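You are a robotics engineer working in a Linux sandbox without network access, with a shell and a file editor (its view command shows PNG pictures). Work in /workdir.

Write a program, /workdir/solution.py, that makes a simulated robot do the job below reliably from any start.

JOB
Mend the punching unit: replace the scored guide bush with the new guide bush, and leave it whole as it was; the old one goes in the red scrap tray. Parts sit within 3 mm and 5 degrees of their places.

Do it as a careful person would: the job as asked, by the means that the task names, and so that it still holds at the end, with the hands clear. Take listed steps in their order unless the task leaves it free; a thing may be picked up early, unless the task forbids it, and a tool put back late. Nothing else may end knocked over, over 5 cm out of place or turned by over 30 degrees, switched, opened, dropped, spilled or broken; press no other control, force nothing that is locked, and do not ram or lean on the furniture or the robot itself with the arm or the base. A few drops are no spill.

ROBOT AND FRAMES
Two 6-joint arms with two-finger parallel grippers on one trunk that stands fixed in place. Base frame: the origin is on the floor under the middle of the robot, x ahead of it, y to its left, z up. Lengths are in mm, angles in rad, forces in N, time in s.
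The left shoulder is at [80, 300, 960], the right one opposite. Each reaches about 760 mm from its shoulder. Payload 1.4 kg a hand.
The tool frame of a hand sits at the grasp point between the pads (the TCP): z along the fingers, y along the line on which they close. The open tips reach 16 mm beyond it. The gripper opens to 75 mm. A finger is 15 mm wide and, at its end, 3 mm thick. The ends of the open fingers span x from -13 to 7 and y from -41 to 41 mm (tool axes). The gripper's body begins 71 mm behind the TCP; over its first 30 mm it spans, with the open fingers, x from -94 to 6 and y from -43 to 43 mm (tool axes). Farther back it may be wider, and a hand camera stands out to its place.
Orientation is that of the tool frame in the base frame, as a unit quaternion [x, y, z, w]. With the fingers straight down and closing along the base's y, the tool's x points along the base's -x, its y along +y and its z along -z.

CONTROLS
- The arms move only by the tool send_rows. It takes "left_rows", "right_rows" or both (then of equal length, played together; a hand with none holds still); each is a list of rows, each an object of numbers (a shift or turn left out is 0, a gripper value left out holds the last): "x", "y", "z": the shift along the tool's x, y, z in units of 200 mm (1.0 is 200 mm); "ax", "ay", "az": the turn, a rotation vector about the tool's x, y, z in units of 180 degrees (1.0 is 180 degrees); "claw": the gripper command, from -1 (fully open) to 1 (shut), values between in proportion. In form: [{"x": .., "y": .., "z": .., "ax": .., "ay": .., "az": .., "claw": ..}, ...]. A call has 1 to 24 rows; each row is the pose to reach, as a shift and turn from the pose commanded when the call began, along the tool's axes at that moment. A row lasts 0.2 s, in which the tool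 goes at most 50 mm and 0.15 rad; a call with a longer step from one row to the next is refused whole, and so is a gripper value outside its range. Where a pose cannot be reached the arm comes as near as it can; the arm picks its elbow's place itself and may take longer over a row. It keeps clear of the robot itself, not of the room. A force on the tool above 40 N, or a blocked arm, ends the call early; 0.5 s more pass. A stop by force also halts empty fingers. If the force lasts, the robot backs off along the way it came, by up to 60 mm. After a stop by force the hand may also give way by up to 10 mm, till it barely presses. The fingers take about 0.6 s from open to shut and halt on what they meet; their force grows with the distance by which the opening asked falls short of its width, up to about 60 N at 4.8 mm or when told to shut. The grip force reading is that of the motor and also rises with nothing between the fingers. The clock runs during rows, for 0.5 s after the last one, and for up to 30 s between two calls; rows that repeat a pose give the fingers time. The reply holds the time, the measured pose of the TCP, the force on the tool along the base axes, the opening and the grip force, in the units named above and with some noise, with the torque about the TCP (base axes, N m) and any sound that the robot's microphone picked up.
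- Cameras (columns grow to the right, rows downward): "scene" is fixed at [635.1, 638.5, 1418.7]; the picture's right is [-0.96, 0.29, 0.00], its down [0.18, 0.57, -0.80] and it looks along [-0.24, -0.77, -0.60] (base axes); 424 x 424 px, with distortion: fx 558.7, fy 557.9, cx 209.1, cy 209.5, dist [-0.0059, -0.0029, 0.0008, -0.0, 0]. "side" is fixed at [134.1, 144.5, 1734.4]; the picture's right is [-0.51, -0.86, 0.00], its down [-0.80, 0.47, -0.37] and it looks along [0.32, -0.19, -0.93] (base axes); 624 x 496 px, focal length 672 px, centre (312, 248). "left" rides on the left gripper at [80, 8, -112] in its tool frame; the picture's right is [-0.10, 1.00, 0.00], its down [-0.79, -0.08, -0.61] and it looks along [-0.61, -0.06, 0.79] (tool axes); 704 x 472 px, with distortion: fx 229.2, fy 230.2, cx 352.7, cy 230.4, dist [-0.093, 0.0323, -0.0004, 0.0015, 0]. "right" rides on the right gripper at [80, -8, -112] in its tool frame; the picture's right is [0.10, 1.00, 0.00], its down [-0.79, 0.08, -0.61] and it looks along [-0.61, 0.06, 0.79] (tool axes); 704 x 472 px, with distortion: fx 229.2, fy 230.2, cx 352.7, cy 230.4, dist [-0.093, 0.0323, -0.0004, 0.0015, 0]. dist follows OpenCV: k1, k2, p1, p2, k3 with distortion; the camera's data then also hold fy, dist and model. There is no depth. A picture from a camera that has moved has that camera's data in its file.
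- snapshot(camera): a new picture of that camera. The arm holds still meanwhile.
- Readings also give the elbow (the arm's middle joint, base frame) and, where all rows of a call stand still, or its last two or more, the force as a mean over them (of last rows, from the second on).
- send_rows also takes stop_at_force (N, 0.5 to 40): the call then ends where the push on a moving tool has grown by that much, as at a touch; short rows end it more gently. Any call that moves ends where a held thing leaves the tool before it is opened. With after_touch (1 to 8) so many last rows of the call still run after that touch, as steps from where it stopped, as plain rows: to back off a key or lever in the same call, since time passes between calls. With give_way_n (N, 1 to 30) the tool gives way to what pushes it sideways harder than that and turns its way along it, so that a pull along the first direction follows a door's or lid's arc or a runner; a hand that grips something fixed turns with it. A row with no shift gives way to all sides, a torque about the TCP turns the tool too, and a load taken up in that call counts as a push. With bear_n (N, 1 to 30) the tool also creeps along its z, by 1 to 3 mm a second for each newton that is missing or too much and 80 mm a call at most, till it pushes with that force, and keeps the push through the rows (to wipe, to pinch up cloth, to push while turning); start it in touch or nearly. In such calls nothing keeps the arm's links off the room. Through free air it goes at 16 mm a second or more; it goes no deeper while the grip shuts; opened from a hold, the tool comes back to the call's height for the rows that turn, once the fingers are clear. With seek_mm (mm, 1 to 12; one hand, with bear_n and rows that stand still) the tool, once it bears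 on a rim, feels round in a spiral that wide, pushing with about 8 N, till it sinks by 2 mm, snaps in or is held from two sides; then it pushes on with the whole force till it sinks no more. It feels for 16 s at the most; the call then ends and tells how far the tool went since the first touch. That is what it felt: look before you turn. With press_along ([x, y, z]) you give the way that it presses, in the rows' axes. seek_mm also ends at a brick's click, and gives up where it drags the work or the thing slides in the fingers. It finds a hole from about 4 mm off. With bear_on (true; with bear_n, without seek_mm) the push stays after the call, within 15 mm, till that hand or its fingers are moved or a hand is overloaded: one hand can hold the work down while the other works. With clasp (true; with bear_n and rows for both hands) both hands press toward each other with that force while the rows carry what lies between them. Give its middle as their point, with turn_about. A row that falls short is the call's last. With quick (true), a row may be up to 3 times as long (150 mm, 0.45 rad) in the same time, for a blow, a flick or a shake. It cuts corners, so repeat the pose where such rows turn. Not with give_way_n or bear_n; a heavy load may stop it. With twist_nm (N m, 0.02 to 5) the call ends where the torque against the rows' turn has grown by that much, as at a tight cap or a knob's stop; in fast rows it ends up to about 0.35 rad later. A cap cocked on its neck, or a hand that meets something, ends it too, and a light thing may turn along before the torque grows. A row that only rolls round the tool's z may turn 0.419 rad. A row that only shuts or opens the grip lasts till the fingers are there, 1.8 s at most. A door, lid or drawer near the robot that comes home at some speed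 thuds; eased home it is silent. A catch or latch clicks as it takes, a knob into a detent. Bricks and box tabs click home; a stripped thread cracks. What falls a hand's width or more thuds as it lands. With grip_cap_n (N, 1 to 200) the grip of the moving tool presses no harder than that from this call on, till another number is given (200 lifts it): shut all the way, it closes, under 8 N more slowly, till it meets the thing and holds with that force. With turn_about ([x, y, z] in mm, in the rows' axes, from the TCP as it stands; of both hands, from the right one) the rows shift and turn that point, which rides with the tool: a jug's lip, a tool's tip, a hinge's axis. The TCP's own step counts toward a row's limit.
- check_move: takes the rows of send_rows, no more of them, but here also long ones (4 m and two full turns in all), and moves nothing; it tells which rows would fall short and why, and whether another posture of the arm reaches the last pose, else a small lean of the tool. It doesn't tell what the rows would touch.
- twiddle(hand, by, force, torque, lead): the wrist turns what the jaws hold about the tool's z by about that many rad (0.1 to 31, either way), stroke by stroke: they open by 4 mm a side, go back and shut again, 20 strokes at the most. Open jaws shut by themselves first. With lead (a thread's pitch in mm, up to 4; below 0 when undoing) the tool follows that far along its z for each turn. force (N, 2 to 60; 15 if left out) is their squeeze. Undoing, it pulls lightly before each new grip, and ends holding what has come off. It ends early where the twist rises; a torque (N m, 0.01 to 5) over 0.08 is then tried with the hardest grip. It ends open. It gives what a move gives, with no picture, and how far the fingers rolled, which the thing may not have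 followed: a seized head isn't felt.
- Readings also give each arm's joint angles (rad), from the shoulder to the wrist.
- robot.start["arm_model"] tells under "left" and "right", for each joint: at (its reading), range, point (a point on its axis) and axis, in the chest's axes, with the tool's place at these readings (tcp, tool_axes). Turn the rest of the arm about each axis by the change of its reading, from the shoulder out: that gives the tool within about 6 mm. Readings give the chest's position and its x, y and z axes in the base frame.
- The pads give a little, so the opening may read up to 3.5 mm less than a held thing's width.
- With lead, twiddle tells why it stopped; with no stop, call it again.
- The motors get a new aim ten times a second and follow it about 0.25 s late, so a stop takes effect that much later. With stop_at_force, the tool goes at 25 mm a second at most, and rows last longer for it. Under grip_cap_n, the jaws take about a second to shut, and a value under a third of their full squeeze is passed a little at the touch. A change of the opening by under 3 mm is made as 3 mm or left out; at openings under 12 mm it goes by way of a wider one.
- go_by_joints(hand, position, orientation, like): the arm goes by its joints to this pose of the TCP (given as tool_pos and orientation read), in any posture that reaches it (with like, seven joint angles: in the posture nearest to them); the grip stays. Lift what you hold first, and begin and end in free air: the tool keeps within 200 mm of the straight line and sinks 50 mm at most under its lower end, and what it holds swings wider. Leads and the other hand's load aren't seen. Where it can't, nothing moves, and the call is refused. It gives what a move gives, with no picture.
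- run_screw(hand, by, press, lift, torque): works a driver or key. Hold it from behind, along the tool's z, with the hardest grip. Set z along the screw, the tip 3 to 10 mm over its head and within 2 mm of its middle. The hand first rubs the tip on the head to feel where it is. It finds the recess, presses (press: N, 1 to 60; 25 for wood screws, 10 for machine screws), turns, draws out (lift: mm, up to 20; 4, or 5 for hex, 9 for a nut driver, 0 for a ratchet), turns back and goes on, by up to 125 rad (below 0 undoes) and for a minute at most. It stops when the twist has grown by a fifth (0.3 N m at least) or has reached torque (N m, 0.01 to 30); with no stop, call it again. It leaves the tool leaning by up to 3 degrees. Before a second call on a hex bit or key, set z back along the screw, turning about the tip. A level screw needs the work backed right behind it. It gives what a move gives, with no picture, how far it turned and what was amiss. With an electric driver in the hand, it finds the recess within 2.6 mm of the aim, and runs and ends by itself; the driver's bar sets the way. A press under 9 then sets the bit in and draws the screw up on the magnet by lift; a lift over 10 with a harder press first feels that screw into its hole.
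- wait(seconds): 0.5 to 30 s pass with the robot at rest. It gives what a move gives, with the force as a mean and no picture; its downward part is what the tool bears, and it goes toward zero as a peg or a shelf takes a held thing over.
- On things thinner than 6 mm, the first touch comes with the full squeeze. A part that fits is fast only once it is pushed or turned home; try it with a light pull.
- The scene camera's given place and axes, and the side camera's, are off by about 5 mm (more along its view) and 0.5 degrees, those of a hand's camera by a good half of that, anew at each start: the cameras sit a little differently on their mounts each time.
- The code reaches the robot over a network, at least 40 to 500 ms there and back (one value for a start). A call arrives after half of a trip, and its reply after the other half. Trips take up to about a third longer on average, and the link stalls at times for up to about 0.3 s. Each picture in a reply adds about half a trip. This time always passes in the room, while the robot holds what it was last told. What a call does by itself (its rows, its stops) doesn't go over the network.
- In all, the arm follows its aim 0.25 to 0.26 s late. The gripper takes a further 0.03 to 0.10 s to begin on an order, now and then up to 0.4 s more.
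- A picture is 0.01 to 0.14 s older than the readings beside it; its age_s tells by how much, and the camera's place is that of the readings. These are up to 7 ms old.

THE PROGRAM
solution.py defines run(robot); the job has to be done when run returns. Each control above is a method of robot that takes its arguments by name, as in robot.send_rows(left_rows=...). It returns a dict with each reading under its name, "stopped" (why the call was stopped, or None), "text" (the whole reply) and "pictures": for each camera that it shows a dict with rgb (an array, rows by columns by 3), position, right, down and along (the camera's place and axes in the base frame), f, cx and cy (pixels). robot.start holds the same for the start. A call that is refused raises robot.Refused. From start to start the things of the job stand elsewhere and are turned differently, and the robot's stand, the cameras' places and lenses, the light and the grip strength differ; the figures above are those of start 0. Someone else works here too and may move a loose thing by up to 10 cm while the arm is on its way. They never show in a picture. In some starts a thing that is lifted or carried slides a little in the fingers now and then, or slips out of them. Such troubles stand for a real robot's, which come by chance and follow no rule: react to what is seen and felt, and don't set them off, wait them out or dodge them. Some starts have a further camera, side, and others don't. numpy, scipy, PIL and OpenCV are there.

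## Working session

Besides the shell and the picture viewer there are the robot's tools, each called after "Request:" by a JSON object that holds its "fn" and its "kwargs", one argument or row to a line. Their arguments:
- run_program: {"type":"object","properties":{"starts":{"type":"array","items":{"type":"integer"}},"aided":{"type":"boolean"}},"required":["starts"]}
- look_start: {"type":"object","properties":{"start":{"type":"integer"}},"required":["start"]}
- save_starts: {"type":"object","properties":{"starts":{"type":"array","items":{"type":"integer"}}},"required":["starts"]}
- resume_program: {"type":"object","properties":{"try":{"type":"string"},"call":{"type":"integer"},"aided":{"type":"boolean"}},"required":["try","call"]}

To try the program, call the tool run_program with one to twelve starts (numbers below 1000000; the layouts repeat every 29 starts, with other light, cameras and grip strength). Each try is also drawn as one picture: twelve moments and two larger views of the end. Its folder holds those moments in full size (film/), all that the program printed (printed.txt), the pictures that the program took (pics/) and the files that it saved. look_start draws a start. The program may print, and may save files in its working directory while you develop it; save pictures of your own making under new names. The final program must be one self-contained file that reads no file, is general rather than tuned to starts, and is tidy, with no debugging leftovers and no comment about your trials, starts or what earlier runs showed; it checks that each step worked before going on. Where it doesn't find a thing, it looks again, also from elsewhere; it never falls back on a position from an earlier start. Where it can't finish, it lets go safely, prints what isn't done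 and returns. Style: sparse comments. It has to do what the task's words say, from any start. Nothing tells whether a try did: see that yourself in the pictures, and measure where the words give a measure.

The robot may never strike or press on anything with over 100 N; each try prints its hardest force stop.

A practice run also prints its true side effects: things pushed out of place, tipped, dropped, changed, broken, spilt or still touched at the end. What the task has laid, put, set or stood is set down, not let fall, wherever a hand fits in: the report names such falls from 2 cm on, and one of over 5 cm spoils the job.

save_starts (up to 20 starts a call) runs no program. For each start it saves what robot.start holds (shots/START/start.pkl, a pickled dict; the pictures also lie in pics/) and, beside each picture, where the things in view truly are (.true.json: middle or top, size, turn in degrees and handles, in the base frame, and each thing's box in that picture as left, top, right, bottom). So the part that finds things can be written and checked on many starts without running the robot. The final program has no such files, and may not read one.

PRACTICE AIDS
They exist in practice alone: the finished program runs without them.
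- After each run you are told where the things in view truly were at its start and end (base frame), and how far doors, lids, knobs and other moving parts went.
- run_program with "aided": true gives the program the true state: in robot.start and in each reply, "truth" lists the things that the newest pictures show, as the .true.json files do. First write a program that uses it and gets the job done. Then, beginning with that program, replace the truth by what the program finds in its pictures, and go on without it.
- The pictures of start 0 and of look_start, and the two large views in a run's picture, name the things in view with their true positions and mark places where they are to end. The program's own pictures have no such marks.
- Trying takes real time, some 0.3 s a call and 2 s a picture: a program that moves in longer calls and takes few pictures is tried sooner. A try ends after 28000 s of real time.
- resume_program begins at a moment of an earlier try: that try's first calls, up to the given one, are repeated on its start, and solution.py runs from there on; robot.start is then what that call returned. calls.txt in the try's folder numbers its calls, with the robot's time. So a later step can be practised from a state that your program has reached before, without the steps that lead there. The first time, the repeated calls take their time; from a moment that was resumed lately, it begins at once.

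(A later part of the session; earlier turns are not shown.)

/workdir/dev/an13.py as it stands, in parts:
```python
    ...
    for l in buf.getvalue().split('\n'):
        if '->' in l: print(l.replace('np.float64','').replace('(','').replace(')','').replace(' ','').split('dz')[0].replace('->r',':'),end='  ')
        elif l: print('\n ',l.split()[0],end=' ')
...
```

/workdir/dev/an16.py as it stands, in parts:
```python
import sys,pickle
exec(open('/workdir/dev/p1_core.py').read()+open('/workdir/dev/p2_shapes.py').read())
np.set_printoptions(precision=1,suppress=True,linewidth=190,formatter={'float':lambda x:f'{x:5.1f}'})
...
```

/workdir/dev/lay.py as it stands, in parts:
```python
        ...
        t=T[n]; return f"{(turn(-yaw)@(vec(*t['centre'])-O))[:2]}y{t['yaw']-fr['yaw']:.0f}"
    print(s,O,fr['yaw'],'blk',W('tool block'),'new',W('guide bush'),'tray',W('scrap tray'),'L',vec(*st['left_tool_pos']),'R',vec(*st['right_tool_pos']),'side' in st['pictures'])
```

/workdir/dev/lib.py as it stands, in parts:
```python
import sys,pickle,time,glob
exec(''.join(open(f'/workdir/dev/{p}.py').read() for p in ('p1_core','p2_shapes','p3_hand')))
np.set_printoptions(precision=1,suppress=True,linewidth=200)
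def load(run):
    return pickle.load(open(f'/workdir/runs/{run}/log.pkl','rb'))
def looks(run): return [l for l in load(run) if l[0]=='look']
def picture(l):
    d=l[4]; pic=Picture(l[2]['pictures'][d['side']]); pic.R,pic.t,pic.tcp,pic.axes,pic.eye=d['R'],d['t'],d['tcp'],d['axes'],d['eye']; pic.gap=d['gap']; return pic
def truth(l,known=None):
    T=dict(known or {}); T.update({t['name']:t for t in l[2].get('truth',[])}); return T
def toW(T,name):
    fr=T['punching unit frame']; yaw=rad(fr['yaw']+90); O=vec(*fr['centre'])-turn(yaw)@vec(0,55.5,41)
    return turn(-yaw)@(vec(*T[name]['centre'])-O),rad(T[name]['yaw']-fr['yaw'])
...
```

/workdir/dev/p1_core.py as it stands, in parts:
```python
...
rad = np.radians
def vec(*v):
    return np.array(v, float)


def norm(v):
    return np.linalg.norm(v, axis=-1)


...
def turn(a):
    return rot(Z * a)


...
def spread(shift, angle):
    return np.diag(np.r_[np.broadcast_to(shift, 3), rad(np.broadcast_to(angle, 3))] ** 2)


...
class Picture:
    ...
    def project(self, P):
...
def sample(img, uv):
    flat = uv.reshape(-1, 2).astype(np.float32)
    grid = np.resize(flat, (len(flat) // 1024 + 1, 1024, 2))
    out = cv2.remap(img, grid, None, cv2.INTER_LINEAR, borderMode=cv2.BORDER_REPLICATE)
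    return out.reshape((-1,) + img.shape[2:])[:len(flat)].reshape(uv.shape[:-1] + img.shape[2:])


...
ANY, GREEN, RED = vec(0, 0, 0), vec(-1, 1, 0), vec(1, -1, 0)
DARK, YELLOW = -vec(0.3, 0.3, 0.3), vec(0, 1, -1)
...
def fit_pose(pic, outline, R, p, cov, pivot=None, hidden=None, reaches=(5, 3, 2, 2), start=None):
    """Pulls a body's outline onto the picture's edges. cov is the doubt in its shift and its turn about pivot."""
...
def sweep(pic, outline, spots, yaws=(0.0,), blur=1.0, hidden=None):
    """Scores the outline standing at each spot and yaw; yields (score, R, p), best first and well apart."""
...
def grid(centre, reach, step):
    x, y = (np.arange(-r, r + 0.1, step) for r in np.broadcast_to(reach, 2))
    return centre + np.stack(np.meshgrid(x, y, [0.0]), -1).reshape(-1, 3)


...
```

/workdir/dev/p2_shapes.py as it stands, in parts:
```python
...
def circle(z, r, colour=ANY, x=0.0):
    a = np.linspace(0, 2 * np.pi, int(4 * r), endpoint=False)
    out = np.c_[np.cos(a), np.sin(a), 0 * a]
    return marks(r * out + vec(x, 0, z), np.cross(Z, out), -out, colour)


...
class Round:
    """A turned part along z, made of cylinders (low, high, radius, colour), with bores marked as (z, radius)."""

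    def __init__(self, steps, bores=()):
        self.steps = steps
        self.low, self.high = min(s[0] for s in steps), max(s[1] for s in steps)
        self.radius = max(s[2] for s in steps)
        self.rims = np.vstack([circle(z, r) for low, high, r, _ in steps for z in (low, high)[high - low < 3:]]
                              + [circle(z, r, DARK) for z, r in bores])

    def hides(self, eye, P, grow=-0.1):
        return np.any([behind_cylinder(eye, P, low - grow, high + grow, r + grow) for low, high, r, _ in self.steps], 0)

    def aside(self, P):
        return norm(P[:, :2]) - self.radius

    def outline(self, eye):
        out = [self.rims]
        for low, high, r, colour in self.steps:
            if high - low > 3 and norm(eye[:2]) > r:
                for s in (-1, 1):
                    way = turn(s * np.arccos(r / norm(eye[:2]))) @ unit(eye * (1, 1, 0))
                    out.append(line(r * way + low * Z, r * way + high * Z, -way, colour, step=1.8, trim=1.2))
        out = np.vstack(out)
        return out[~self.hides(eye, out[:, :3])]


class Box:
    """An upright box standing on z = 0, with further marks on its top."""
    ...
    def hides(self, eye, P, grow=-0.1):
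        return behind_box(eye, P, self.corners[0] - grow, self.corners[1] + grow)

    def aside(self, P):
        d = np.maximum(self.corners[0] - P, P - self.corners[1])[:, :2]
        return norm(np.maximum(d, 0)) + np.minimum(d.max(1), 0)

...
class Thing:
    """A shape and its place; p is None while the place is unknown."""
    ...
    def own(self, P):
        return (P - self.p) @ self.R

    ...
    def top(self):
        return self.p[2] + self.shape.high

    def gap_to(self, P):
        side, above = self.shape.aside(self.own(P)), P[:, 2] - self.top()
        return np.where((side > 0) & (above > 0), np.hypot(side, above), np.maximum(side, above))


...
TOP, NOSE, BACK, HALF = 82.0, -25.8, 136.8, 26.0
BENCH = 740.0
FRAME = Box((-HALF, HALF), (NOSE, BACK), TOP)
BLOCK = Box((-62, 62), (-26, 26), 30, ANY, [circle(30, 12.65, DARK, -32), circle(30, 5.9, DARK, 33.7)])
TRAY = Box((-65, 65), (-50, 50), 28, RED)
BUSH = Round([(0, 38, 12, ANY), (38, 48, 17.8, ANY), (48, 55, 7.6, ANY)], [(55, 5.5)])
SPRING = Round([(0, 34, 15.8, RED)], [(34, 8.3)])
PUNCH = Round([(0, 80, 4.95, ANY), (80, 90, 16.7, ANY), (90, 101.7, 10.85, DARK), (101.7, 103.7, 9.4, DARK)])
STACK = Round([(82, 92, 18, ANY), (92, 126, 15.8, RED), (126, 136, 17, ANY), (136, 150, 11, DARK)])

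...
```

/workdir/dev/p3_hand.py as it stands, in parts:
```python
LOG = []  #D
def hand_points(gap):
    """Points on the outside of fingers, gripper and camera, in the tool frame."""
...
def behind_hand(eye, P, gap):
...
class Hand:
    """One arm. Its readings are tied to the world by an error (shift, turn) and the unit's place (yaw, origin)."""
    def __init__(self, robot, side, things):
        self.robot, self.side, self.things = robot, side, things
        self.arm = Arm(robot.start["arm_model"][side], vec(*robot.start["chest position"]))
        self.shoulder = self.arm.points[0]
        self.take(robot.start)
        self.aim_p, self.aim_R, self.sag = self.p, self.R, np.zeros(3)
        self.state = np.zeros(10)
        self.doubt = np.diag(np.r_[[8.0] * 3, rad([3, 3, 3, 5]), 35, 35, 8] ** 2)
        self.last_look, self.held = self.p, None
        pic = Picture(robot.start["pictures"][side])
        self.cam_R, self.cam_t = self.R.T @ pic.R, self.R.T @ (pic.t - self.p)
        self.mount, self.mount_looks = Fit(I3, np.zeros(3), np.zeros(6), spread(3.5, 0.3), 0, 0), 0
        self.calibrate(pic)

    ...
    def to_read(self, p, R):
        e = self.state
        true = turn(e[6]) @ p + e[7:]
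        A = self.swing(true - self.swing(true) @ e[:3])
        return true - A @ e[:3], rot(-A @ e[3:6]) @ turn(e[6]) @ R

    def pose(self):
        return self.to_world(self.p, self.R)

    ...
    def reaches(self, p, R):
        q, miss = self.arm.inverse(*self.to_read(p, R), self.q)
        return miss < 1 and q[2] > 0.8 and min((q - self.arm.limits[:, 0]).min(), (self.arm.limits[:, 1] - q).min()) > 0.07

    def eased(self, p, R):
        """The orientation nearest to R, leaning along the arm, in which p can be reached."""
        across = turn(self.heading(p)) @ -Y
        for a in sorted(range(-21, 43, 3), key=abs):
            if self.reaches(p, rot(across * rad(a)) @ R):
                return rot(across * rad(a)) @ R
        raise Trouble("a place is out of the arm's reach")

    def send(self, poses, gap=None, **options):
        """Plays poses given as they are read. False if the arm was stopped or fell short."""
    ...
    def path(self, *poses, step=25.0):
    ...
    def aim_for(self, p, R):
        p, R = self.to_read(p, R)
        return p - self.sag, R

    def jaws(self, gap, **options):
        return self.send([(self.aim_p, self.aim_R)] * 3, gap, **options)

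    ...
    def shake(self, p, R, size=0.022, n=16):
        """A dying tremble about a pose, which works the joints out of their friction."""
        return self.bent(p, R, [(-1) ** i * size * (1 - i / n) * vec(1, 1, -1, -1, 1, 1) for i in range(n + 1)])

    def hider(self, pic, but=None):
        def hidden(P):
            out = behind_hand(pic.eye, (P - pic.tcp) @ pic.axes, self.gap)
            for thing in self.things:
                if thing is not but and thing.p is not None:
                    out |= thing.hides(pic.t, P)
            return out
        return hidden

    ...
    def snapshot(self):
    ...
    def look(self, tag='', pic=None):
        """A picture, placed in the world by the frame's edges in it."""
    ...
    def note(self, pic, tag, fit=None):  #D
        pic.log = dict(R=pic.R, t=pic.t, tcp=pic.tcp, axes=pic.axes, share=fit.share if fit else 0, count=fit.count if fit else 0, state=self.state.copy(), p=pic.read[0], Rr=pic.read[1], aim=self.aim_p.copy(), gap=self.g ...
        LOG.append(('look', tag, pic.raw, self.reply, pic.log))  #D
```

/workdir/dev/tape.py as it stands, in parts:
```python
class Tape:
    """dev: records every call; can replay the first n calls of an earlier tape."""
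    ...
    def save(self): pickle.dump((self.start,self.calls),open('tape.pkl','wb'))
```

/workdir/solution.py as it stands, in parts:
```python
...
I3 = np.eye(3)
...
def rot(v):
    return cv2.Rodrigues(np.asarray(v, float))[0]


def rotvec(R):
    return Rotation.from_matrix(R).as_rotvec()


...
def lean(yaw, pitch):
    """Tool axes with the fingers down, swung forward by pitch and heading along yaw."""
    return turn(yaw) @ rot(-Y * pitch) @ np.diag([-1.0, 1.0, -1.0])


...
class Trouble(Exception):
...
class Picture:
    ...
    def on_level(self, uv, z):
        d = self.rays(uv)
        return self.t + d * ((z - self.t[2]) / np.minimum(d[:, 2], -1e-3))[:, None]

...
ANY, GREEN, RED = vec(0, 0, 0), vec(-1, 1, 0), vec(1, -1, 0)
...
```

```bash
cd /workdir; cat > /tmp/a.py <<'E'
exec(open('/workdir/dev/lib.py').read())
NEW=Round([(0, 38, 12, YELLOW), (38, 48, 17.8, YELLOW), (48, 55, 7.6, ANY)], [(55, 5.5)])
def tint(pic,P,hue): return np.log(sample(pic.img,pic.project(P))+8)@hue
for s in (2,3,4,9,16,17,18,22,25,27,28,5):
    L=looks(f'009_start{s}'); T={}
    for l in L: T=truth(l,T)
    b=toW(T,'guide bush')[0]*(1,1,0); txt=''
    for l in L[2:]:
        pic=picture(l); things=[Thing('f',FRAME,np.zeros(3)),Thing('s',STACK,np.zeros(3))]
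        hid=lambda P:behind_hand(pic.eye,(P-pic.tcp)@pic.axes,75)|things[0].hides(pic.t,P)|things[1].hides(pic.t,P)
        t=time.time(); spots=grid(vec(0,0,0),(220,320),3)
        ring=circle(48,13)[::4,:3]; far=circle(0,55)[::12,:3]
        y=tint(pic,spots[:,None]+ring,YELLOW).mean(1)-np.median(tint(pic,spots[:,None]+far,YELLOW),1)
        spots=spots[y>0.12]; out=[]
        for sc,R,p in islice(sweep(pic,NEW.outline,spots,(0,),1,hid),5):
            f=fit_pose(pic,NEW.outline,R,p,spread((5,5,.3),.1),None,hid,(3,2,2))
            y=tint(pic,f.p+ring,YELLOW).mean()-np.median(tint(pic,f.p+far,YELLOW))
            out.append((sc,f.share,f.count,y,norm(f.p-b)))
        tr=[o for o in out if o[-1]<12]; fa=[o for o in out if o[-1]>=12]
        txt+=' | '+' '.join('%s %.2f %.2f %d y%.2f d%.0f'%((k,)+o[0]) for k,o in (('T',tr),('F',fa)) if o)
    print(s,txt,'%.1fs'%(time.time()-t))
E
python3 /tmp/a.py
```

```text
2  | T 0.72 0.64 151 y0.42 d5 F 0.31 0.31 76 y0.17 d218 | T 0.70 0.63 146 y0.41 d4 F 0.29 0.31 65 y0.12 d417 | F 0.31 0.49 52 y0.13 d260 0.4s
3  | T 0.50 0.56 119 y0.31 d1 F 0.28 0.38 94 y0.14 d145 | T 0.47 0.57 139 y0.31 d2 F 0.30 0.39 90 y0.09 d125 | T 0.62 0.58 139 y0.38 d2 F 0.26 0.39 88 y0.13 d145 0.4s
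4  | T 0.74 0.71 155 y0.41 d2 F 0.32 0.38 86 y0.12 d31 | T 0.73 0.65 148 y0.38 d3 F 0.44 0.39 84 y0.18 d240 | F 0.27 0.40 99 y0.22 d270 0.4s
9  | T 0.80 0.64 146 y0.32 d4 F 0.46 0.30 66 y0.12 d23 | T 0.74 0.65 154 y0.35 d3 F 0.46 0.29 66 y0.16 d32 | T 0.76 0.71 151 y0.30 d2 F 0.36 0.31 64 y0.12 d23 0.4s
16  | T 0.69 0.70 158 y0.38 d3 F 0.34 0.40 80 y0.13 d176 | T 0.74 0.70 158 y0.35 d2 F 0.33 0.43 41 y0.15 d145 | F 0.33 0.31 76 y0.13 d425 0.4s
17  | T 0.59 0.63 137 y0.28 d3 F 0.39 0.26 60 y0.33 d35 | T 0.63 0.72 176 y0.29 d2 F 0.39 0.40 93 y0.11 d143 | T 0.65 0.73 177 y0.35 d2 F 0.32 0.30 73 y0.20 d37 0.4s
18  | T 0.27 0.61 79 y0.09 d3 F 0.25 0.30 42 y0.15 d250 | T 0.52 0.63 92 y0.35 d1 F 0.24 0.23 55 y0.14 d100 | F 0.37 0.36 90 y0.09 d134 0.3s
22  | T 0.68 0.76 173 y0.42 d7 F 0.33 0.57 116 y0.18 d196 | T 0.72 0.74 167 y0.40 d6 F 0.33 0.42 81 y0.13 d303 | F 0.28 0.55 65 y0.13 d241 0.4s
25  | T 0.73 0.61 132 y0.39 d9 F 0.31 0.63 38 y0.14 d127 | T 0.74 0.73 169 y0.38 d4 F 0.37 0.32 76 y0.14 d31 | F 0.29 0.37 83 y0.11 d262 0.4s
27  | T 0.60 0.65 137 y0.37 d1 F 0.30 0.54 50 y0.24 d29 | T 0.59 0.68 113 y0.37 d1 F 0.28 0.28 63 y0.11 d141 | T 0.42 0.80 135 y0.24 d6 F 0.46 0.34 72 y0.13 d140 0.4s
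28  | T 0.80 0.47 104 y0.33 d7 F 0.26 0.37 68 y0.16 d100 | T 0.76 0.64 149 y0.37 d6 F 0.35 0.27 61 y0.18 d26 | T 0.80 0.70 130 y0.37 d3 F 0.27 0.35 60 y0.19 d108 0.4s
5  | T 0.80 0.61 139 y0.32 d5 F 0.41 0.38 84 y0.11 d22 | T 0.74 0.70 165 y0.34 d5 F 0.45 0.37 85 y0.18 d31 | T 0.78 0.69 148 y0.37 d3 F 0.31 0.34 72 y0.15 d21 0.4s
```

```bash
cd /workdir; cat > /tmp/b.py <<'E'
exec(open('/workdir/dev/lib.py').read())
B=Box((-30, 94), (-26, 26), 30, ANY, [circle(30, 12.65, DARK, 0), circle(30, 5.9, DARK, 65.7)])
for s in (2,3,4,9,16,17,18,22,25,27,28,5):
    L=looks(f'009_start{s}'); T={}
    for l in L: T=truth(l,T)
    b,a=toW(T,'tool block'); b=b*(1,1,0)+turn(a)@X*33.7; txt=''
    for l in L[2:]:
        pic=picture(l); things=[Thing('f',FRAME,np.zeros(3)),Thing('s',STACK,np.zeros(3)),Thing('b',BUSH,toW(T,'guide bush')[0]*(1,1,0))]
        hid=lambda P:behind_hand(pic.eye,(P-pic.tcp)@pic.axes,75)|np.any([t.hides(pic.t,P) for t in things],0)
        t=time.time(); spots=grid(vec(0,-60,0),(200,220),2); out=[]
        for sc0,R,p in islice(sweep(pic,lambda eye:circle(30,5.9,DARK),spots,(0,),0.8,hid),12):
            best=max((c for a_ in rad(np.arange(0,360,4)) for c in islice(sweep(pic,B.outline,(p-turn(a_)@X*65.7)[None],(a_,),1.2,hid),1)),key=lambda c:c[0],default=None) if 0 else None
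            S=Box((-95.7, 28.3), (-26, 26), 30, ANY, [circle(30, 12.65, DARK, -65.7), circle(30, 5.9, DARK, 0)])
            for sc,R,p in islice(sweep(pic,S.outline,p[None],rad(np.arange(0,360,4)),1.2,hid),1):
                f=fit_pose(pic,S.outline,R,p,spread((3,3,.3),(.1,.1,3)),None,hid,(3,2,2))
                out.append((sc,sc0,f.share,f.count,norm(f.p-b)))
        out.sort(reverse=True)
        tr=[o for o in out if o[-1]<12]; fa=[o for o in out if o[-1]>=12]
        txt+=' | '+' '.join('%s %.2f %.2f %.2f %d d%.0f'%((k,)+o[0]) for k,o in (('T',tr),('F',fa)) if o)
    print(s,txt,'%.1fs'%(time.time()-t))
E
python3 /tmp/b.py
```

```text
2  | T 0.75 0.99 0.74 168 d4 F 0.43 0.79 0.25 51 d167 | T 0.77 0.98 0.69 183 d4 F 0.45 0.91 0.34 90 d66 | T 0.79 0.98 0.79 178 d2 F 0.37 0.73 0.39 58 d147 3.3s
3  | T 0.78 0.98 0.90 204 d2 F 0.38 0.86 0.47 98 d33 | T 0.79 0.98 0.74 198 d2 F 0.48 0.93 0.41 110 d67 | T 0.81 0.96 0.85 184 d2 F 0.36 0.69 0.18 48 d169 3.6s
4  | T 0.83 0.97 0.88 209 d2 F 0.44 0.78 0.38 89 d61 | T 0.60 0.98 0.72 134 d4 F 0.41 0.94 0.39 93 d64 | T 0.68 0.98 0.87 135 d2 F 0.48 0.74 0.40 77 d59 3.6s
9  | T 0.65 0.98 0.55 124 d6 F 0.38 0.79 0.35 73 d153 | T 0.74 0.98 0.65 146 d4 F 0.40 0.88 0.42 113 d65 | T 0.80 0.98 0.73 162 d2 F 0.47 0.76 0.32 75 d58 3.6s
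16  | T 0.73 0.97 0.74 149 d3 F 0.43 0.76 0.42 76 d268 | T 0.78 0.98 0.82 194 d3 F 0.45 0.94 0.32 76 d68 | T 0.84 0.97 0.89 194 d3 F 0.45 0.78 0.21 43 d70 3.0s
17  | T 0.79 0.99 0.88 199 d5 F 0.36 0.77 0.42 111 d221 | T 0.76 0.98 0.73 196 d3 F 0.44 0.93 0.40 107 d66 | T 0.82 0.98 0.84 195 d2 F 0.38 0.70 0.31 51 d223 3.4s
18  | T 0.69 0.93 0.68 140 d1 F 0.54 0.90 0.45 94 d73 | T 0.72 0.97 0.78 199 d1 F 0.37 0.84 0.24 60 d70 | F 0.46 0.91 0.63 79 d66 3.5s
22  | T 0.69 0.99 0.69 155 d5 F 0.32 0.76 0.45 119 d302 | T 0.77 0.99 0.76 202 d5 F 0.41 0.92 0.32 86 d66 | T 0.79 0.99 0.77 171 d3 F 0.41 0.67 0.33 79 d58 3.2s
25  | T 0.63 0.97 0.79 153 d6 F 0.37 0.86 0.27 44 d123 | T 0.70 0.98 0.63 151 d3 F 0.41 0.92 0.39 89 d69 | T 0.73 0.98 0.70 160 d3 F 0.35 0.69 0.22 59 d128 3.0s
27  | T 0.73 0.98 0.77 168 d1 F 0.54 0.92 0.43 94 d71 | T 0.73 0.99 0.80 210 d1 F 0.41 0.79 0.58 154 d72 | F 0.45 0.81 0.26 67 d196 3.0s
28  | T 0.66 0.98 0.64 171 d8 F 0.36 0.92 0.21 55 d65 | T 0.73 0.98 0.55 148 d7 F 0.48 0.89 0.25 57 d132 | T 0.81 0.97 0.84 182 d2 F 0.39 0.78 0.19 45 d134 3.1s
5  | T 0.75 0.99 0.65 147 d7 F 0.38 0.89 0.30 81 d65 | T 0.65 0.97 0.59 157 d6 F 0.43 0.94 0.27 71 d66 | T 0.74 0.97 0.69 142 d4 F 0.34 0.77 0.21 57 d133 2.2s
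```

```bash
cd /workdir; python3 - <<'E'
s=open('dev/p2_shapes.py').read()
s=s.replace('''BLOCK = Box((-62, 62), (-26, 26), 30, ANY, [circle(30, 12.65, DARK, -32), circle(30, 5.9, DARK, 33.7)])
''','''HOLE = circle(30, 5.9, DARK)
BLOCK = Box((-95.7, 28.3), (-26, 26), 30, ANY, [HOLE, circle(30, 12.65, DARK, -65.7)])
''')
s=s.replace('''BUSH = Round([(0, 38, 12, ANY), (38, 48, 17.8, ANY), (48, 55, 7.6, ANY)], [(55, 5.5)])
SPRING = Round([(0, 34, 15.8, RED)], [(34, 8.3)])
PUNCH = Round([(0, 80, 4.95, ANY), (80, 90, 16.7, ANY), (90, 101.7, 10.85, DARK), (101.7, 103.7, 9.4, DARK)])
''','''OLD_BUSH = Round([(0, 38, 12, ANY), (38, 48, 17.8, ANY), (48, 55, 7.6, ANY)], 39.5, [(55, 5.5)])
NEW_BUSH = Round([(0, 38, 12, YELLOW), (38, 48, 17.8, YELLOW), (48, 55, 7.6, ANY)], 40, [(55, 5.5)])
SPRING = Round([(0, 34, 15.8, RED)], 10, [(34, 8.3)])
PUNCH = Round([(0, 80, 4.95, ANY), (80, 90, 16.7, ANY), (90, 101.7, 10.85, DARK), (101.7, 103.7, 9.4, DARK)], 81)
PARKED = Round([(30, 40, 16.7, ANY), (40, 96, 4.95, ANY), (96, 107.7, 10.85, DARK), (107.7, 109.7, 9.4, DARK)], 31)
''')
s=s.replace('''(136, 150, 11, DARK)])''','''(136, 150, 11, DARK)], 127)''')
s=s.replace('''    """A turned part along z, made of cylinders (low, high, radius, colour), with bores marked as (z, radius)."""

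    def __init__(self, steps, bores=()):
        self.steps = steps
''','''    """A turned part along z: cylinders (low, high, radius, colour), the fingertips' level on it, bores (z, radius)."""

    def __init__(self, steps, level, bores=()):
        self.steps, self.level = steps, level
''')
s+='''

def tint(pic, spots, r, z, hue):
    """How much more of a hue there is in a ring at each spot than round about it."""
    inner, outer = (np.log(sample(pic.img, pic.project(spots[..., None, :] + ring[::len(ring) // 16, :3])) + 8) @ hue
                    for ring in (circle(z, r), circle(0, 2 * r + 30)))
    return inner.mean(-1) - np.median(outer, -1)


def seek(pic, shape, centre, reach, hidden):
    """The best fit of an upright shape within reach of centre, or None."""
    blur = max(1.0, 300 / norm(centre - pic.t))
    if shape is BLOCK:
        holes = islice(sweep(pic, lambda eye: HOLE, grid(centre, reach, 2), blur=0.8 * blur, hidden=hidden), 8)
        yaws = rad(np.arange(0, 360, 4))
        found = [c for _, _, p in holes for c in islice(sweep(pic, shape.outline, p[None], yaws, 1.2 * blur, hidden), 1)]
        least = 0.56
    elif shape is TRAY:
        spots = grid(centre, reach, 6)
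        spots = spots[tint(pic, spots, 32, 15, RED) > 0.2]
        found, least = list(islice(sweep(pic, shape.outline, spots, rad(np.arange(0, 180, 6)), 2 * blur, hidden), 2)), 0.5
    else:
        spots = grid(centre, reach, 3 if reach > 30 else 1.5)
        if shape is NEW_BUSH:
            spots = spots[tint(pic, spots, 13, 48, YELLOW) > 0.15]
        found, least = list(islice(sweep(pic, shape.outline, spots, blur=blur, hidden=hidden), 2)), 0.42
    for score, R, p in sorted(found, key=lambda c: -c[0])[:2]:
        fit = fit_pose(pic, shape.outline, R, p, spread((4, 4, 0.2), (0.1, 0.1, 3)), None, hidden, (4, 3, 2, 2))
        pic.log['notes'].append(('seek', round(score, 2), round(fit.share, 2), fit.count, fit.p.round(1)))  #D
        if score > least and fit.share > 0.45:
            return fit
    return None
'''
open('dev/p2_shapes.py','w').write(s)
s=open('dev/p3_hand.py').read()
s=s.replace("self.aim_p, self.aim_R, self.sag = self.p, self.R, np.zeros(3)","self.aim_p, self.aim_R, self.sag = self.p, self.R, np.zeros(6)")
s=s.replace('''        return p - self.sag, R
''','''        return p - self.sag[:3], rot(-self.sag[3:]) @ R
''')
s=s.replace('''    def hider(self, pic, but=None):''','''    def floor(self, p, R, margin=18):
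        """The lowest height of the TCP over p at which hand and load stay clear of everything."""
        P = hand_points(self.gap)
        if self.held:
            P = np.vstack([P, self.held.shape.rims[::8, :3] @ self.held.in_R.T + self.held.in_p])
        P = P @ R.T + p * (1, 1, 0)
        heights = [-P[:, 2].min()]
        for thing in self.things:
            if thing is not self.held and thing.p is not None:
                heights += list(thing.top() - P[thing.shape.aside(thing.own(P)) < margin, 2])
        return max(heights) + margin

    def travel(self, p, R, gap=None):
        """Goes over everything in the way to p, or to the lowest clear place above it."""
        p0, R0 = self.pose()
        twist = rotvec(R @ R0.T)
        n = int(max(norm((p - p0)[:2]) / 18, norm(twist) / 0.08)) + 1
        poses = [(p0 + (p - p0) * k / n, rot(twist * k / n) @ R0) for k in range(n + 1)]
        z = np.array([self.floor(*pose) for pose in poses])
        z = np.array([max(z[max(k - 2, 0):k + 3].max(), poses[k][0][2]) for k in range(n + 1)])
        z = np.minimum(np.maximum.accumulate(z), np.maximum.accumulate(z[::-1])[::-1])
        if z[0] > p0[2] + 6:
            self.rise(z[0] - p0[2])
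        places = [vec(*a[:2], h) for (a, _), h in zip(poses, z)] + [vec(*p[:2], max(p[2], self.floor(p, R)))]
        turns = [A for _, A in poses] + [R]
        for _ in range(2):
            if self.send(self.path(*[self.aim_for(a, self.eased(a, A)) for a, A in zip(places, turns)][1:]), gap):
                return
        raise Trouble("the arm was stopped on its way")

    def outward(self):
        return self.swing(self.p) @ X

    def rise(self, height):
        """Straight up, leading the aim by what the joints' friction holds back."""
        start = self.p.copy()
        R = self.R if self.reaches(self.pose()[0] + height * Z, self.pose()[1]) else None
        R = R if R is not None else self.to_read(self.pose()[0], self.eased(self.pose()[0] + height * Z, self.pose()[1]))[1]
        lead = 1.5 * self.outward() + 6 * Z - self.sag[:3]
        self.send(self.path((start + lead, rot(-self.sag[3:]) @ self.R), (start + lead + height * Z, rot(-self.sag[3:]) @ R), step=8))

    def sink(self, depth, press=0.0):
        """Straight down by depth, aiming at most press below that; gives what the hand stays short."""
        start, goal = self.aim_p - 1.6 * self.outward(), self.p[2] - depth
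        z = goal - self.sag[2] - 5
        for _ in range(4):
            self.send(self.path((vec(*start[:2], z), self.aim_R), step=3 if self.aim_p[2] - z < 30 else 6))
            short, lowest = self.p[2] - goal, goal - self.sag[2] - 10 - press
            if short < 1 or z <= lowest:
                break
            z = max(z - short - 0.5, lowest)
        return short

    def settle(self, p, R, within=0.6):
        """Trembles the hand into a pose, learning how far it hangs from its aim."""
        goal_p, goal_R = self.to_read(p, R)
        for gain in (1.0, 0.7, 0.5):
            aim = self.aim_for(p, R)
            self.send(self.path(aim, step=12) + self.shake(*aim))
            miss = np.r_[self.p - goal_p, rotvec(self.R @ goal_R.T)]
            self.sag = np.clip(self.sag + gain * miss, -vec(15, 15, 15, 0.05, 0.05, 0.05), vec(15, 15, 15, 0.05, 0.05, 0.05))
            if norm(miss[:2]) < within and abs(miss[2]) < 3 and norm(miss[3:]) < rad(0.8):
                return

    def hider(self, pic, but=None):''')
open('dev/p3_hand.py','w').write(s)
E
cat > dev/p4_job.py <<'E'


SEAT, SPIGOT, REST = vec(0, 0, 44), vec(0, 0, 92), vec(0, 105, TOP)
BORE = vec(0, 0, 46)


def grip_pose(shape, base, heading, pitch):
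    R = lean(heading, pitch)
    x = 1 + 4 * np.sin(pitch)
    return base + Z * (shape.level + (7 - x) * np.sin(pitch)) - R @ vec(x, 0, 16), R


class Job:
    def __init__(self, robot):
        self.frame, self.block, self.tray = Thing("frame", FRAME), Thing("tool block", BLOCK), Thing("scrap tray", TRAY)
        self.old, self.new = Thing("scored bush", OLD_BUSH), Thing("new bush", NEW_BUSH)
        self.spring, self.punch = Thing("spring", SPRING), Thing("punch", PUNCH)
        self.things = [self.frame, self.block, self.tray, self.old, self.new, self.spring, self.punch]
        self.hands = [Hand(robot, side, self.things) for side in ("left", "right")]
        self.hand = None

    def find_unit(self):
        for pitch, swing in ((25, 0), (40, 0), (25, 25), (25, -25), (10, 0)):
            sightings = []
            for hand in self.hands:
                way = np.sign(hand.shoulder[1]) * rad(swing)
                post = hand.shoulder * (1, 1, 0) + turn(way) @ vec(230, 0, 1050)
                hand.send(hand.path((vec(*hand.p[:2], max(hand.p[2], 1020)), hand.R), (post, lean(way, rad(pitch))), step=35), 75)
            for hand in self.hands:
                pic = hand.snapshot()
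                hand.note(pic, 'lookout')  #D
                fit = find_unit(pic, hand.hider(pic))
                if fit:
                    middle = pic.on_level(pic.project(fit.p + fit.R @ (60 * Z)), BENCH + 60)[0]
                    sightings.append((fit.count * fit.share, np.arctan2(fit.R[1, 0], fit.R[0, 0]), *middle[:2], BENCH))
            if sightings:
                place = vec(*max(sightings)[1:])
                self.hand = min(self.hands, key=lambda hand: norm(hand.shoulder - place[1:]))
                self.hand.state[6:] = place
                self.frame.p, self.old.p, self.spring.p, self.punch.p = np.zeros(3), SEAT, SPIGOT, BORE
                return
        raise Trouble("the punching unit was not found")

    def spot(self, thing, pic, reach=15, centre=None):
        fit = seek(pic, thing.shape, thing.p if centre is None else centre, reach, self.hand.hider(pic, thing))
        if fit:
            thing.R, thing.p = turn(np.arctan2(fit.R[1, 0], fit.R[0, 0])), vec(*fit.p[:2], thing.p[2] if centre is None else centre[2])
        return fit is not None

    def view(self, target):
        hand = self.hand
        heading = hand.heading(target)
        p = target * (1, 1, 0) + turn(heading) @ vec(-140, 0, 290)
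        hand.travel(p, lean(heading, rad(15)))
        return hand.look('view')

    def find(self, *things):
        """Looks from one place after another until all these loose things are seen."""
        targets = [thing.p for thing in things if thing.p is not None]
        for thing in things:
            thing.p = None
        for target in targets + [vec(x, y, 0) for x, y in ((0, 0), (30, -150), (0, 150), (80, -30), (-80, -60), (0, -280), (0, 300))]:
            pic = self.view(target)
            for thing in things:
                if thing.p is None and pic.placed:
                    self.spot(thing, pic, 320, vec(0, 120 if thing is self.tray else -40, 0))
            if all(thing.p is not None for thing in things):
                return
        raise Trouble("not found: " + ", ".join(thing.name for thing in things if thing.p is None))

    def opening(self, part):
        return 2 * part.shape.radius + 22

    def approach_ways(self, part, base, pitch, shape=None):
        """(cost, heading) for holding the part at base, the best first."""
        ways, points = [], hand_points(self.opening(part))
        for swing in (0, 15, -15, 30, -30, 45, -45, 60, -60):
            heading = self.hand.heading(base) + rad(swing)
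            p, R = grip_pose(shape or part.shape, base, heading, pitch)
            P = points @ R.T + p
            room = min([15] + [thing.gap_to(P).min() for thing in self.things
                               if thing is not part and thing.p is not None and thing.top() > P[:, 2].min() + 1])
            ways.append((0.15 * abs(swing) + 0.3 * (15 - room) ** 2, heading))
        return sorted(ways)

    def best_way(self, part, base, lift, pitch, shape=None):
        for cost, heading in self.approach_ways(part, base, pitch, shape)[:4]:
            p, R = grip_pose(shape or part.shape, base, heading, pitch)
            if self.hand.reaches(p, R) and self.hand.reaches(p + lift * Z, R):
                return cost, heading
        return 1000.0, self.hand.heading(base)

    def plan(self, part, lift, goals, liked):
        """The lean and heading for a grip that suits both where the part is and where it goes."""
        plans = []
        for pitch in rad(np.arange(10, 46, 4)):
            cost, heading = self.best_way(part, part.p, lift, pitch)
            cost += sum(self.best_way(part, base, height, pitch, shape)[0] for shape, base, height in goals)
            plans.append((cost + 0.4 * abs(np.degrees(pitch) - liked), pitch, heading))
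        LOG.append(('plan', part.name, min(plans)))  #D
        return min(plans)[1:]

    def pick(self, part, lift, goals, liked):
        hand = self.hand
        for _ in range(4):
            pitch, heading = self.plan(part, lift, goals, liked)
            planned = part.p
            hand.travel(*grip_pose(part.shape, part.p, heading, pitch), self.opening(part))
            if not self.sees(part, hand.look('hover')):
                self.find(part)
                continue
            if norm(part.p - planned) > 10:
                continue
            for _ in range(3):
                p, R = grip_pose(part.shape, part.p, heading, pitch)
                hand.settle(p + 11 * Z, R, 1.2)
                seen = self.sees(part, hand.look('align'))
                miss = grip_pose(part.shape, part.p, heading, pitch)[0] - hand.pose()[0]
                if not seen or norm(miss[:2]) < 1.8:
                    break
            if not seen:
                continue
            hand.sink(-miss[2])
            pic = hand.look('around')
            miss = grip_pose(part.shape, part.p, heading, pitch)[0] - pic.tcp
            if not self.sees(part, pic) or norm(miss[:2]) > 4:
                continue
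            hand.jaws(0)
            if abs(hand.gap + 1 - 2 * part.shape.radius) < 2.5:
                self.take_hold(part, pitch)
                return
            hand.jaws(self.opening(part))
        raise Trouble(f"the {part.name} could not be gripped")

    def sees(self, part, pic):
        if part.p[2] > 0:
            return pic.placed and (self.spot(part, pic, 6) if norm(part.p[:2]) > 20 else True)
        return self.spot(part, pic)

    def take_hold(self, part, pitch):
        hand = self.hand
        pic = hand.look('gripped')
        level = part.p + part.shape.level * Z
        part.p = part.p - pic.axes[:, 1] * ((level - pic.tcp) @ pic.axes[:, 1])
        if part.shape is PARKED:
            part.shape, part.p = PUNCH, part.p - 50 * Z
        part.in_R, part.in_p, part.pitch = pic.axes.T, pic.axes.T @ (part.p - pic.tcp), pitch
        hand.held, hand.sag[2] = part, hand.sag[2] - 3
        part.width = hand.gap

    def watch(self, tag=''):
        """A look that also checks how the held part sits in the fingers."""
        hand, part = self.hand, self.hand.held
        if hand.gap < part.width - 4:
            hand.look('lost')  #D
            raise Trouble(f"the {part.name} slipped out of the fingers")
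        pic = hand.look(tag)
        pivot = pic.tcp + pic.axes @ vec(0, 0, 12)
        turned = np.kron(np.eye(2), pic.axes)
        fit = fit_pose(pic, part.shape.outline, part.R, part.p, turned @ spread((2, 0.5, 2), (0.5, 3, 0.5)) @ turned.T, pivot, hand.hider(pic, part))
        pic.log['notes'].append(('held', round(fit.share, 2), fit.count, (fit.p - part.p).round(1), np.degrees(fit.x[3:]).round(1)))  #D
        return pic

    def carry_pose(self, base, heading):
        """The hand's pose in which the held part stands upright at base."""
        part = self.hand.held
        R = lean(heading, part.pitch)
        R = rot(np.cross(R @ part.in_R[:, 2], Z)) @ R
        return base - R @ part.in_p, R

    def bring(self, base, heading, holder=None, within=0.8):
        """Holds the part still over base, which is given from the holder's place if there is one."""
        hand = self.hand

        def goal():
            return base + holder.p if holder else base

        for _ in range(3):
            hand.travel(*self.carry_pose(goal(), heading))
            pic = self.watch('over')
            if not holder or self.spot(holder, pic):
                break
            self.find(holder)
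        for _ in range(3):
            hand.settle(*self.carry_pose(goal(), heading), 0.75 * within)
            pic = self.watch('hold')
            if holder:
                self.spot(holder, pic, 4)
            if norm((hand.held.p - goal())[:2]) < within:
                return

    def release(self):
        hand, part = self.hand, self.hand.held
        hand.send(hand.path((hand.p - hand.sag[:3] - 2 * Z, hand.R), step=10))
        hand.jaws(self.opening(part))
        hand.held, hand.sag[2] = None, hand.sag[2] + 3
        part.R = I3

    def twist(self, angle, shift, start):
        """Rolls the held part about its axis to angle, aiming shift above where the hand is."""
        hand, (p, R) = self.hand, start
        axis, centre = R @ hand.held.in_R[:, 2], p + R @ hand.held.in_p
        Q = rot(axis * angle)
        p = centre + Q @ (p - centre)
        goal = vec(*p[:2], hand.p[2] + shift), Q @ R
        hand.send(hand.path(goal, step=8))

    def park_punch(self):
        hand, punch = self.hand, self.punch
        self.pick(punch, 105, [(PUNCH, self.block.p - 50 * Z, 105)], 20)
        hand.rise(50)
        self.watch('lift')
        hand.rise(self.spring.top() + 12 - punch.p[2])
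        self.watch('lift')
        heading = self.best_way(punch, self.block.p - 50 * Z, 105, punch.pitch)[1]
        self.bring(40 * Z, heading, self.block)
        hand.sink(punch.p[2] - 15)
        self.watch('in')
        hand.sink(punch.p[2] + 50, 3)
        self.watch('down')
        self.release()
        punch.shape, punch.p = PARKED, punch.p * (1, 1, 0)

    def park_spring(self):
        hand, spring = self.hand, self.spring
        self.pick(spring, 30, [(SPRING, REST, 40)], 20)
        hand.rise(20)
        self.watch('lift')
        hand.travel(*self.carry_pose(REST, self.best_way(spring, REST, 40, spring.pitch)[1]))
        self.watch('over')
        hand.sink(spring.p[2] - TOP, 3)
        self.watch('down')
        self.release()
        spring.p = vec(*spring.p[:2], TOP)

    def scrap_old(self):
        hand, old = self.hand, self.old
        self.pick(old, 60, [], 15)
        start, pull = (hand.p, hand.R), 24
        for k in range(40):
            z = hand.p[2]
            self.twist(rad(20) * (-1) ** k, pull, start)
            if hand.p[2] - start[0][2] > 42:
                break
            pull = np.clip(pull + 2 * (2.5 - (hand.p[2] - z)), 14, 36)
            if k % 4 == 3:
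                self.watch('pull')
        self.watch('pulled')
        inward = self.tray.R.T @ turn(hand.heading(self.tray.p)) @ -X
        spot = self.tray.R @ np.clip(60 * inward, (-26, -12, 0), (26, 12, 0)) + 4 * Z
        p, R = self.carry_pose(self.tray.p + spot, hand.heading(self.tray.p + spot))
        R = hand.eased(p + 45 * Z, R)
        hand.travel(self.tray.p + spot - R @ old.in_p, R)
        self.spot(self.tray, self.watch('over'))
        hand.sink(old.p[2] - 4, 3)
        self.watch('down')
        self.release()
        old.p = vec(*old.p[:2], 4)

    def fit_new(self):
        hand, new = self.hand, self.new
        self.pick(new, 60, [(NEW_BUSH, SEAT, 60)], 15)
        hand.rise(30)
        self.watch('lift')
        self.bring(vec(0, 0, TOP + 10), self.best_way(new, SEAT, 60, new.pitch)[1])
        hand.sink(new.p[2] - TOP + 5)
        self.watch('touch')
        if new.p[2] > TOP - 3:
            hand.send([(hand.aim_p, hand.aim_R)] * 2, bear_n=8, seek_mm=4, press_along=list(map(float, hand.aim_R.T @ hand.R @ -new.in_R[:, 2])))
            hand.aim_p, hand.aim_R = hand.p, hand.R
            self.watch('sought')
        start, push = (hand.p, hand.R), 20
        for k in range(30):
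            z = hand.p[2]
            self.twist(rad(15) * (-1) ** k, -push, start)
            push = np.clip(push + 3 * (3 - (z - hand.p[2])), 14, 50)
            if k % 3 == 2:
                self.watch('push')
                if new.p[2] < SEAT[2] + 1.5:
                    break
        self.release()
        new.p = SEAT

    def refit_spring(self):
        hand, spring = self.hand, self.spring
        self.pick(spring, 40, [(SPRING, SPIGOT, 30)], 20)
        hand.rise(25)
        self.watch('lift')
        self.bring(SPIGOT + 17 * Z, self.best_way(spring, SPIGOT, 30, spring.pitch)[1])
        hand.sink(spring.p[2] - SPIGOT[2])
        self.watch('touch')
        if spring.p[2] > SPIGOT[2] + 3:
            hand.send([(hand.aim_p, hand.aim_R)] * 2, bear_n=4, seek_mm=4, press_along=list(map(float, hand.aim_R.T @ hand.R @ -spring.in_R[:, 2])))
            hand.aim_p, hand.aim_R = hand.p, hand.R
            self.watch('sought')
        self.release()
        spring.p = SPIGOT

    def refit_punch(self):
        hand, punch = self.hand, self.punch
        self.pick(punch, 105, [(PUNCH, BORE, 105)], 20)
        hand.rise(55)
        self.watch('lift')
        hand.rise(45 - punch.p[2])
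        self.watch('lift')
        self.bring(vec(0, 0, 136), self.best_way(punch, BORE, 105, punch.pitch)[1])
        hand.sink(punch.p[2] - 108)
        self.watch('in')
        hand.sink(punch.p[2] - 90)
        self.watch('in')
        hand.sink(punch.p[2] - BORE[2], 3)
        self.watch('down')

    def work(self):
        self.find_unit()
        self.find(self.new, self.block, self.tray)
        self.park_punch()
        self.park_spring()
        self.scrap_old()
        self.fit_new()
        self.refit_spring()
        self.refit_punch()


def run(robot):
    robot = Tape(robot)  #D
    try:
        Job(robot).work()
    except Trouble as trouble:
        print("Not done:", trouble)
    finally:  #D
        pickle.dump(LOG, open('log.pkl', 'wb')); robot.save()  #D
E
cat > dev/build.py <<'E'
import sys,re
parts=sys.argv[2:] or ['p1_core','p2_shapes','p3_hand','p4_job']
if sys.argv[1]!='final': parts=parts+['tape']
s=''.join(open(f'/workdir/dev/{p}.py').read() for p in parts)
if sys.argv[1]=='final':
    s=''.join(l for l in s.splitlines(True) if not l.rstrip().endswith('#D'))
    s=re.sub(r'\n{4,}','\n\n\n',s)
open('/workdir/solution.py','w').write(s); compile(s,'solution.py','exec'); print(len(s.splitlines()),'lines')
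E
python3 dev/build.py dev
cat > /tmp/a.py <<'E'
exec(open('/workdir/dev/lib.py').read())
for s in (2,3,4,9,16,17,18,22,25,27,28,5):
    L=looks(f'009_start{s}'); txt=''
    for l in L[2:]:
        pic=picture(l); pic.log=dict(notes=[]); things=[Thing('f',FRAME,np.zeros(3)),Thing('s',STACK,np.zeros(3))]
        hid=lambda P:behind_hand(pic.eye,(P-pic.tcp)@pic.axes,75)|np.any([t.hides(pic.t,P) for t in things],0)
        t=time.time(); f=seek(pic,TRAY,vec(0,120,0),320,hid); txt+=f" | {f is not None} {[n[1:] for n in pic.log['notes']]}".replace('np.float64','').replace('array','')
    print(s,txt,'%.1f'%(time.time()-t))
E
python3 /tmp/a.py
```

```text
1081 lines
2  | True [((0.72), (0.52), 90, ([ -5.3, 223.2,   0. ]))] | True [((0.73), (0.58), 111, ([ -7.6, 223.3,   0. ]))] | True [((0.79), (0.58), 134, ([ -9.1, 221.9,   0. ]))] 1.7
3  | True [((0.81), (0.65), 117, ([ -5.9, 222.8,   0. ]))] | True [((0.8), (0.67), 128, ([ -6.1, 224.2,  -0. ]))] | True [((0.82), (0.6), 134, ([ -6.4, 222.2,   0. ]))] 2.4
4  | True [((0.81), (0.44), 82, ([ -9. , 222.5,   0. ])), ((0.81), (0.64), 115, ([ -6.2, 224.2,   0. ]))] | True [((0.74), (0.61), 115, ([ -6.3, 225.2,  -0. ]))] | True [((0.87), (0.5), 113, ([ -8.1, 222.7,   0. ]))] 2.1
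9  | True [((0.77), (0.41), 79, ([ -7.7, 225. ,   0. ])), ((0.76), (0.53), 101, ([ -8.1, 224. ,   0. ]))] | True [((0.76), (0.5), 98, ([ -4.9, 224.4,   0.1]))] | True [((0.87), (0.6), 134, ([ -8.9, 221.7,  -0. ]))] 1.6
16  | True [((0.8), (0.61), 110, ([ -4.3, 224.1,   0. ]))] | True [((0.76), (0.62), 118, ([ -5.7, 223.3,  -0. ]))] | True [((0.79), (0.56), 131, ([ -5.7, 222.3,   0. ]))] 1.8
17  | True [((0.76), (0.6), 99, ([ -5.6, 220.1,  -0. ]))] | True [((0.73), (0.58), 109, ([ -8.7, 223.1,   0. ]))] | True [((0.81), (0.62), 140, ([ -8.2, 222.1,   0. ]))] 2.2
18  | True [((0.67), (0.71), 72, ([-10.4, 221.1,  -0. ]))] | False [((0.26), (0.41), 41, ([-81.9, -43.7,  -0. ])), ((0.25), (0.27), 12, ([67.7, 45. , -0. ]))] | False [((0.8), (0.39), 97, ([ -7.7, 219. ,  -0.1])), ((0.69), (0.38), 93, ([ -6.6, 218.6,  -0.1]))] 2.4
22  | True [((0.72), (0.64), 103, ([ -6.7, 222.4,   0.1]))] | True [((0.74), (0.61), 118, ([ -8.1, 223.2,  -0. ]))] | True [((0.82), (0.61), 140, ([ -8.7, 222.1,  -0. ]))] 2.1
25  | True [((0.77), (0.47), 76, ([ -5.5, 217.6,  -0.1]))] | True [((0.75), (0.51), 95, ([ -5.7, 222. ,   0. ]))] | True [((0.81), (0.64), 142, ([-10. , 222.3,   0.1]))] 1.9
27  | False [((0.4), (0.44), 90, ([-82.6,  -3. ,  -0.1])), ((0.37), (0.51), 78, ([220.7, 246.5,   0. ]))] | False [((0.34), (0.23), 16, ([88.8, 60.7, -0. ])), ((0.3), (0.24), 18, ([72.2, 27. , -0. ]))] | False [((0.83), (0.37), 90, ([ -8.2, 217.8,  -0.1])), ((0.66), (0.35), 86, ([ -8.9, 218. ,  -0.1]))] 2.8
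28  | True [((0.76), (0.53), 85, ([ -3.6, 223.6,   0. ]))] | True [((0.76), (0.48), 91, ([ -4.6, 225. ,   0. ]))] | True [((0.79), (0.52), 116, ([ -5.5, 222.7,   0. ]))] 2.0
5  | True [((0.8), (0.58), 111, ([-10.7, 222.5,  -0. ]))] | True [((0.74), (0.54), 101, ([ -4.7, 223.9,   0. ]))] | True [((0.84), (0.58), 129, ([-11.2, 222.2,   0. ]))] 1.6
```

```bash
cd /workdir; python3 - <<'E'
s=open('dev/p2_shapes.py').read()
s=s.replace("hidden), 2)), 0.5\n","hidden), 2)), 0.6\n").replace("if score > least and fit.share > 0.45:","if score > least and fit.share > (0.3 if shape is TRAY else 0.45):")
open('dev/p2_shapes.py','w').write(s)
E
cat > dev/show.py <<'E'
exec(open('/workdir/dev/lib.py').read())
NAME={'punch':('spring collar',85),'spring':('stripper spring',17),'scored bush':('scored guide bush',27.5),'new bush':('guide bush',27.5)}
def f(v): return '('+' '.join(f'{x:.1f}' for x in np.ravel(v))+')'
def fmt(n): return ' '.join(f(x) if isinstance(x,np.ndarray) else str(x) for x in n)
run=sys.argv[1]; a,b=(int(sys.argv[2]),int(sys.argv[3])) if len(sys.argv)>3 else (0,9999); sends='s' in sys.argv[4:]
k=-1; T={}; call=0
for l in load(run):
    if l[0]=='send':
        call+=1
        if sends and a<=k<b: r=l[2]; s=l[1]; print(f"      c{call} n{l[7]} t{r['clock']:.0f} tcp{f(l[5][0])} lag{f(vec(*r[s+'_tool_pos'])-l[3])} F{f(r[s+'_ft_force'])} Mz{r[s+'_moment'][2]} g{r[s+'_finger_gap']} {r['stopped'] or ''}", l[6] and list(l[6]) or '')
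        elif l[2]['stopped'] or 'out of reach' in l[2]['text']:
            if a<=k<b: print('   STOP',call,l[2]['stopped'],[x for x in l[2]['text'].split('\n') if 'reach' in x])
    elif l[0]=='look':
        k+=1; call+=1; T=truth(l,T); d=l[4]
        if not a<=k<b: continue
        t=f"{k} c{call} {l[1]} {d['share']:.2f}/{d['count']} tcp{f(d['tcp'])} g{d['gap']:.1f}"
        if d['held']:
            R,p=d['things'][d['held']]; t+=f" part{f(p)} tilt{f(np.degrees(R[:2,2]))}"
            n,h=NAME[d['held']]
            if n in truth(l) and 'punching unit frame' in T: t+=f" err{f(p+R[:,2]*h-toW(T,n)[0])} T{T[n].get('tilt')}"
        print(t,'|'.join(fmt(n) for n in d['notes']))
    elif l[0] not in('mount',) and a<=k<b: print('  ',fmt(l[:2]),*[f(np.r_[x[0],np.degrees(x[1:])]) if l[0]=='plan' else x for x in l[2:]])
E
python3 dev/build.py dev
```

```text
1081 lines
```

Request:
{"fn": "run_program", "kwargs": {
  "starts": [0],
  "aided": true
}}

```text
start 0: the program ran to its end; ended at 450 s after 218 calls; force stops 0; side effects: none; picture: runs/010_start0/film.png
truly, at the start (base frame, mm): guide bush middle [415.0, -159.0, 767.0], turned -17.0 degrees; stripper spring middle [483.0, -122.0, 849.0], turned -90.0 degrees; spring collar middle [483.0, -122.0, 871.0], turned -90.0 degrees; headed punch middle [483.0, -122.0, 838.0], turned -90.0 degrees; scored guide bush middle [483.0, -122.0, 811.0], turned -90.0 degrees; red scrap tray top [473.0, 100.0, 744.0], turned -90.0 degrees; blue plug gauge middle [425.0, 297.0, 773.0], turned -90.0 degrees; green plug gauge middle [449.0, 253.0, 773.0], turned -90.0 degrees; white plug gauge middle [473.0, 297.0, 773.0], turned -90.0 degrees; tool block middle [463.0, -215.0, 755.0], turned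 -90.0 degrees; red plug gauge middle [497.0, 253.0, 773.0], turned -90.0 degrees; gauge block middle [473.0, 275.0, 751.0], turned -90.0 degrees; yellow plug gauge middle [521.0, 297.0, 773.0], turned -90.0 degrees; punching unit frame middle [483.0, -66.0, 781.0], turned -90.0 degrees; stamped bracket middle [417.0, 470.0, 751.0], turned -90.0 degrees; scrap tray middle [473.0, 100.0, 754.0], turned -90.0 degrees
truly, at the end (base frame, mm): guide bush middle [483.0, -122.0, 811.0], turned -33.0 degrees; stripper spring middle [482.0, -123.0, 850.0], turned -82.0 degrees; spring collar middle [501.0, -197.0, 775.0], turned -97.0 degrees; headed punch middle [501.0, -279.0, 764.0], turned 96.0 degrees; scored guide bush middle [449.0, 89.0, 771.0], turned -61.0 degrees; red scrap tray top [473.0, 100.0, 744.0], turned -90.0 degrees; tool block middle [463.0, -215.0, 755.0], turned -90.0 degrees; punching unit frame middle [483.0, -67.0, 781.0], turned -90.0 degrees; blue plug gauge middle [425.0, 297.0, 773.0], turned -90.0 degrees; leaflet middle [678.0, -166.0, 873.0], turned -92.0 degrees; green plug gauge middle [449.0, 253.0, 773.0], turned -90.0 degrees; white plug gauge middle [473.0, 297.0, 773.0], turned -90.0 degrees; red plug gauge middle [497.0, 253.0, 773.0], turned -90.0 degrees; gauge block middle [473.0, 275.0, 751.0], turned -90.0 degrees; yellow plug gauge middle [521.0, 297.0, 773.0], turned -90.0 degrees; stamped bracket middle [417.0, 470.0, 751.0], turned -90.0 degrees
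Not done: the punch could not be gripped
```

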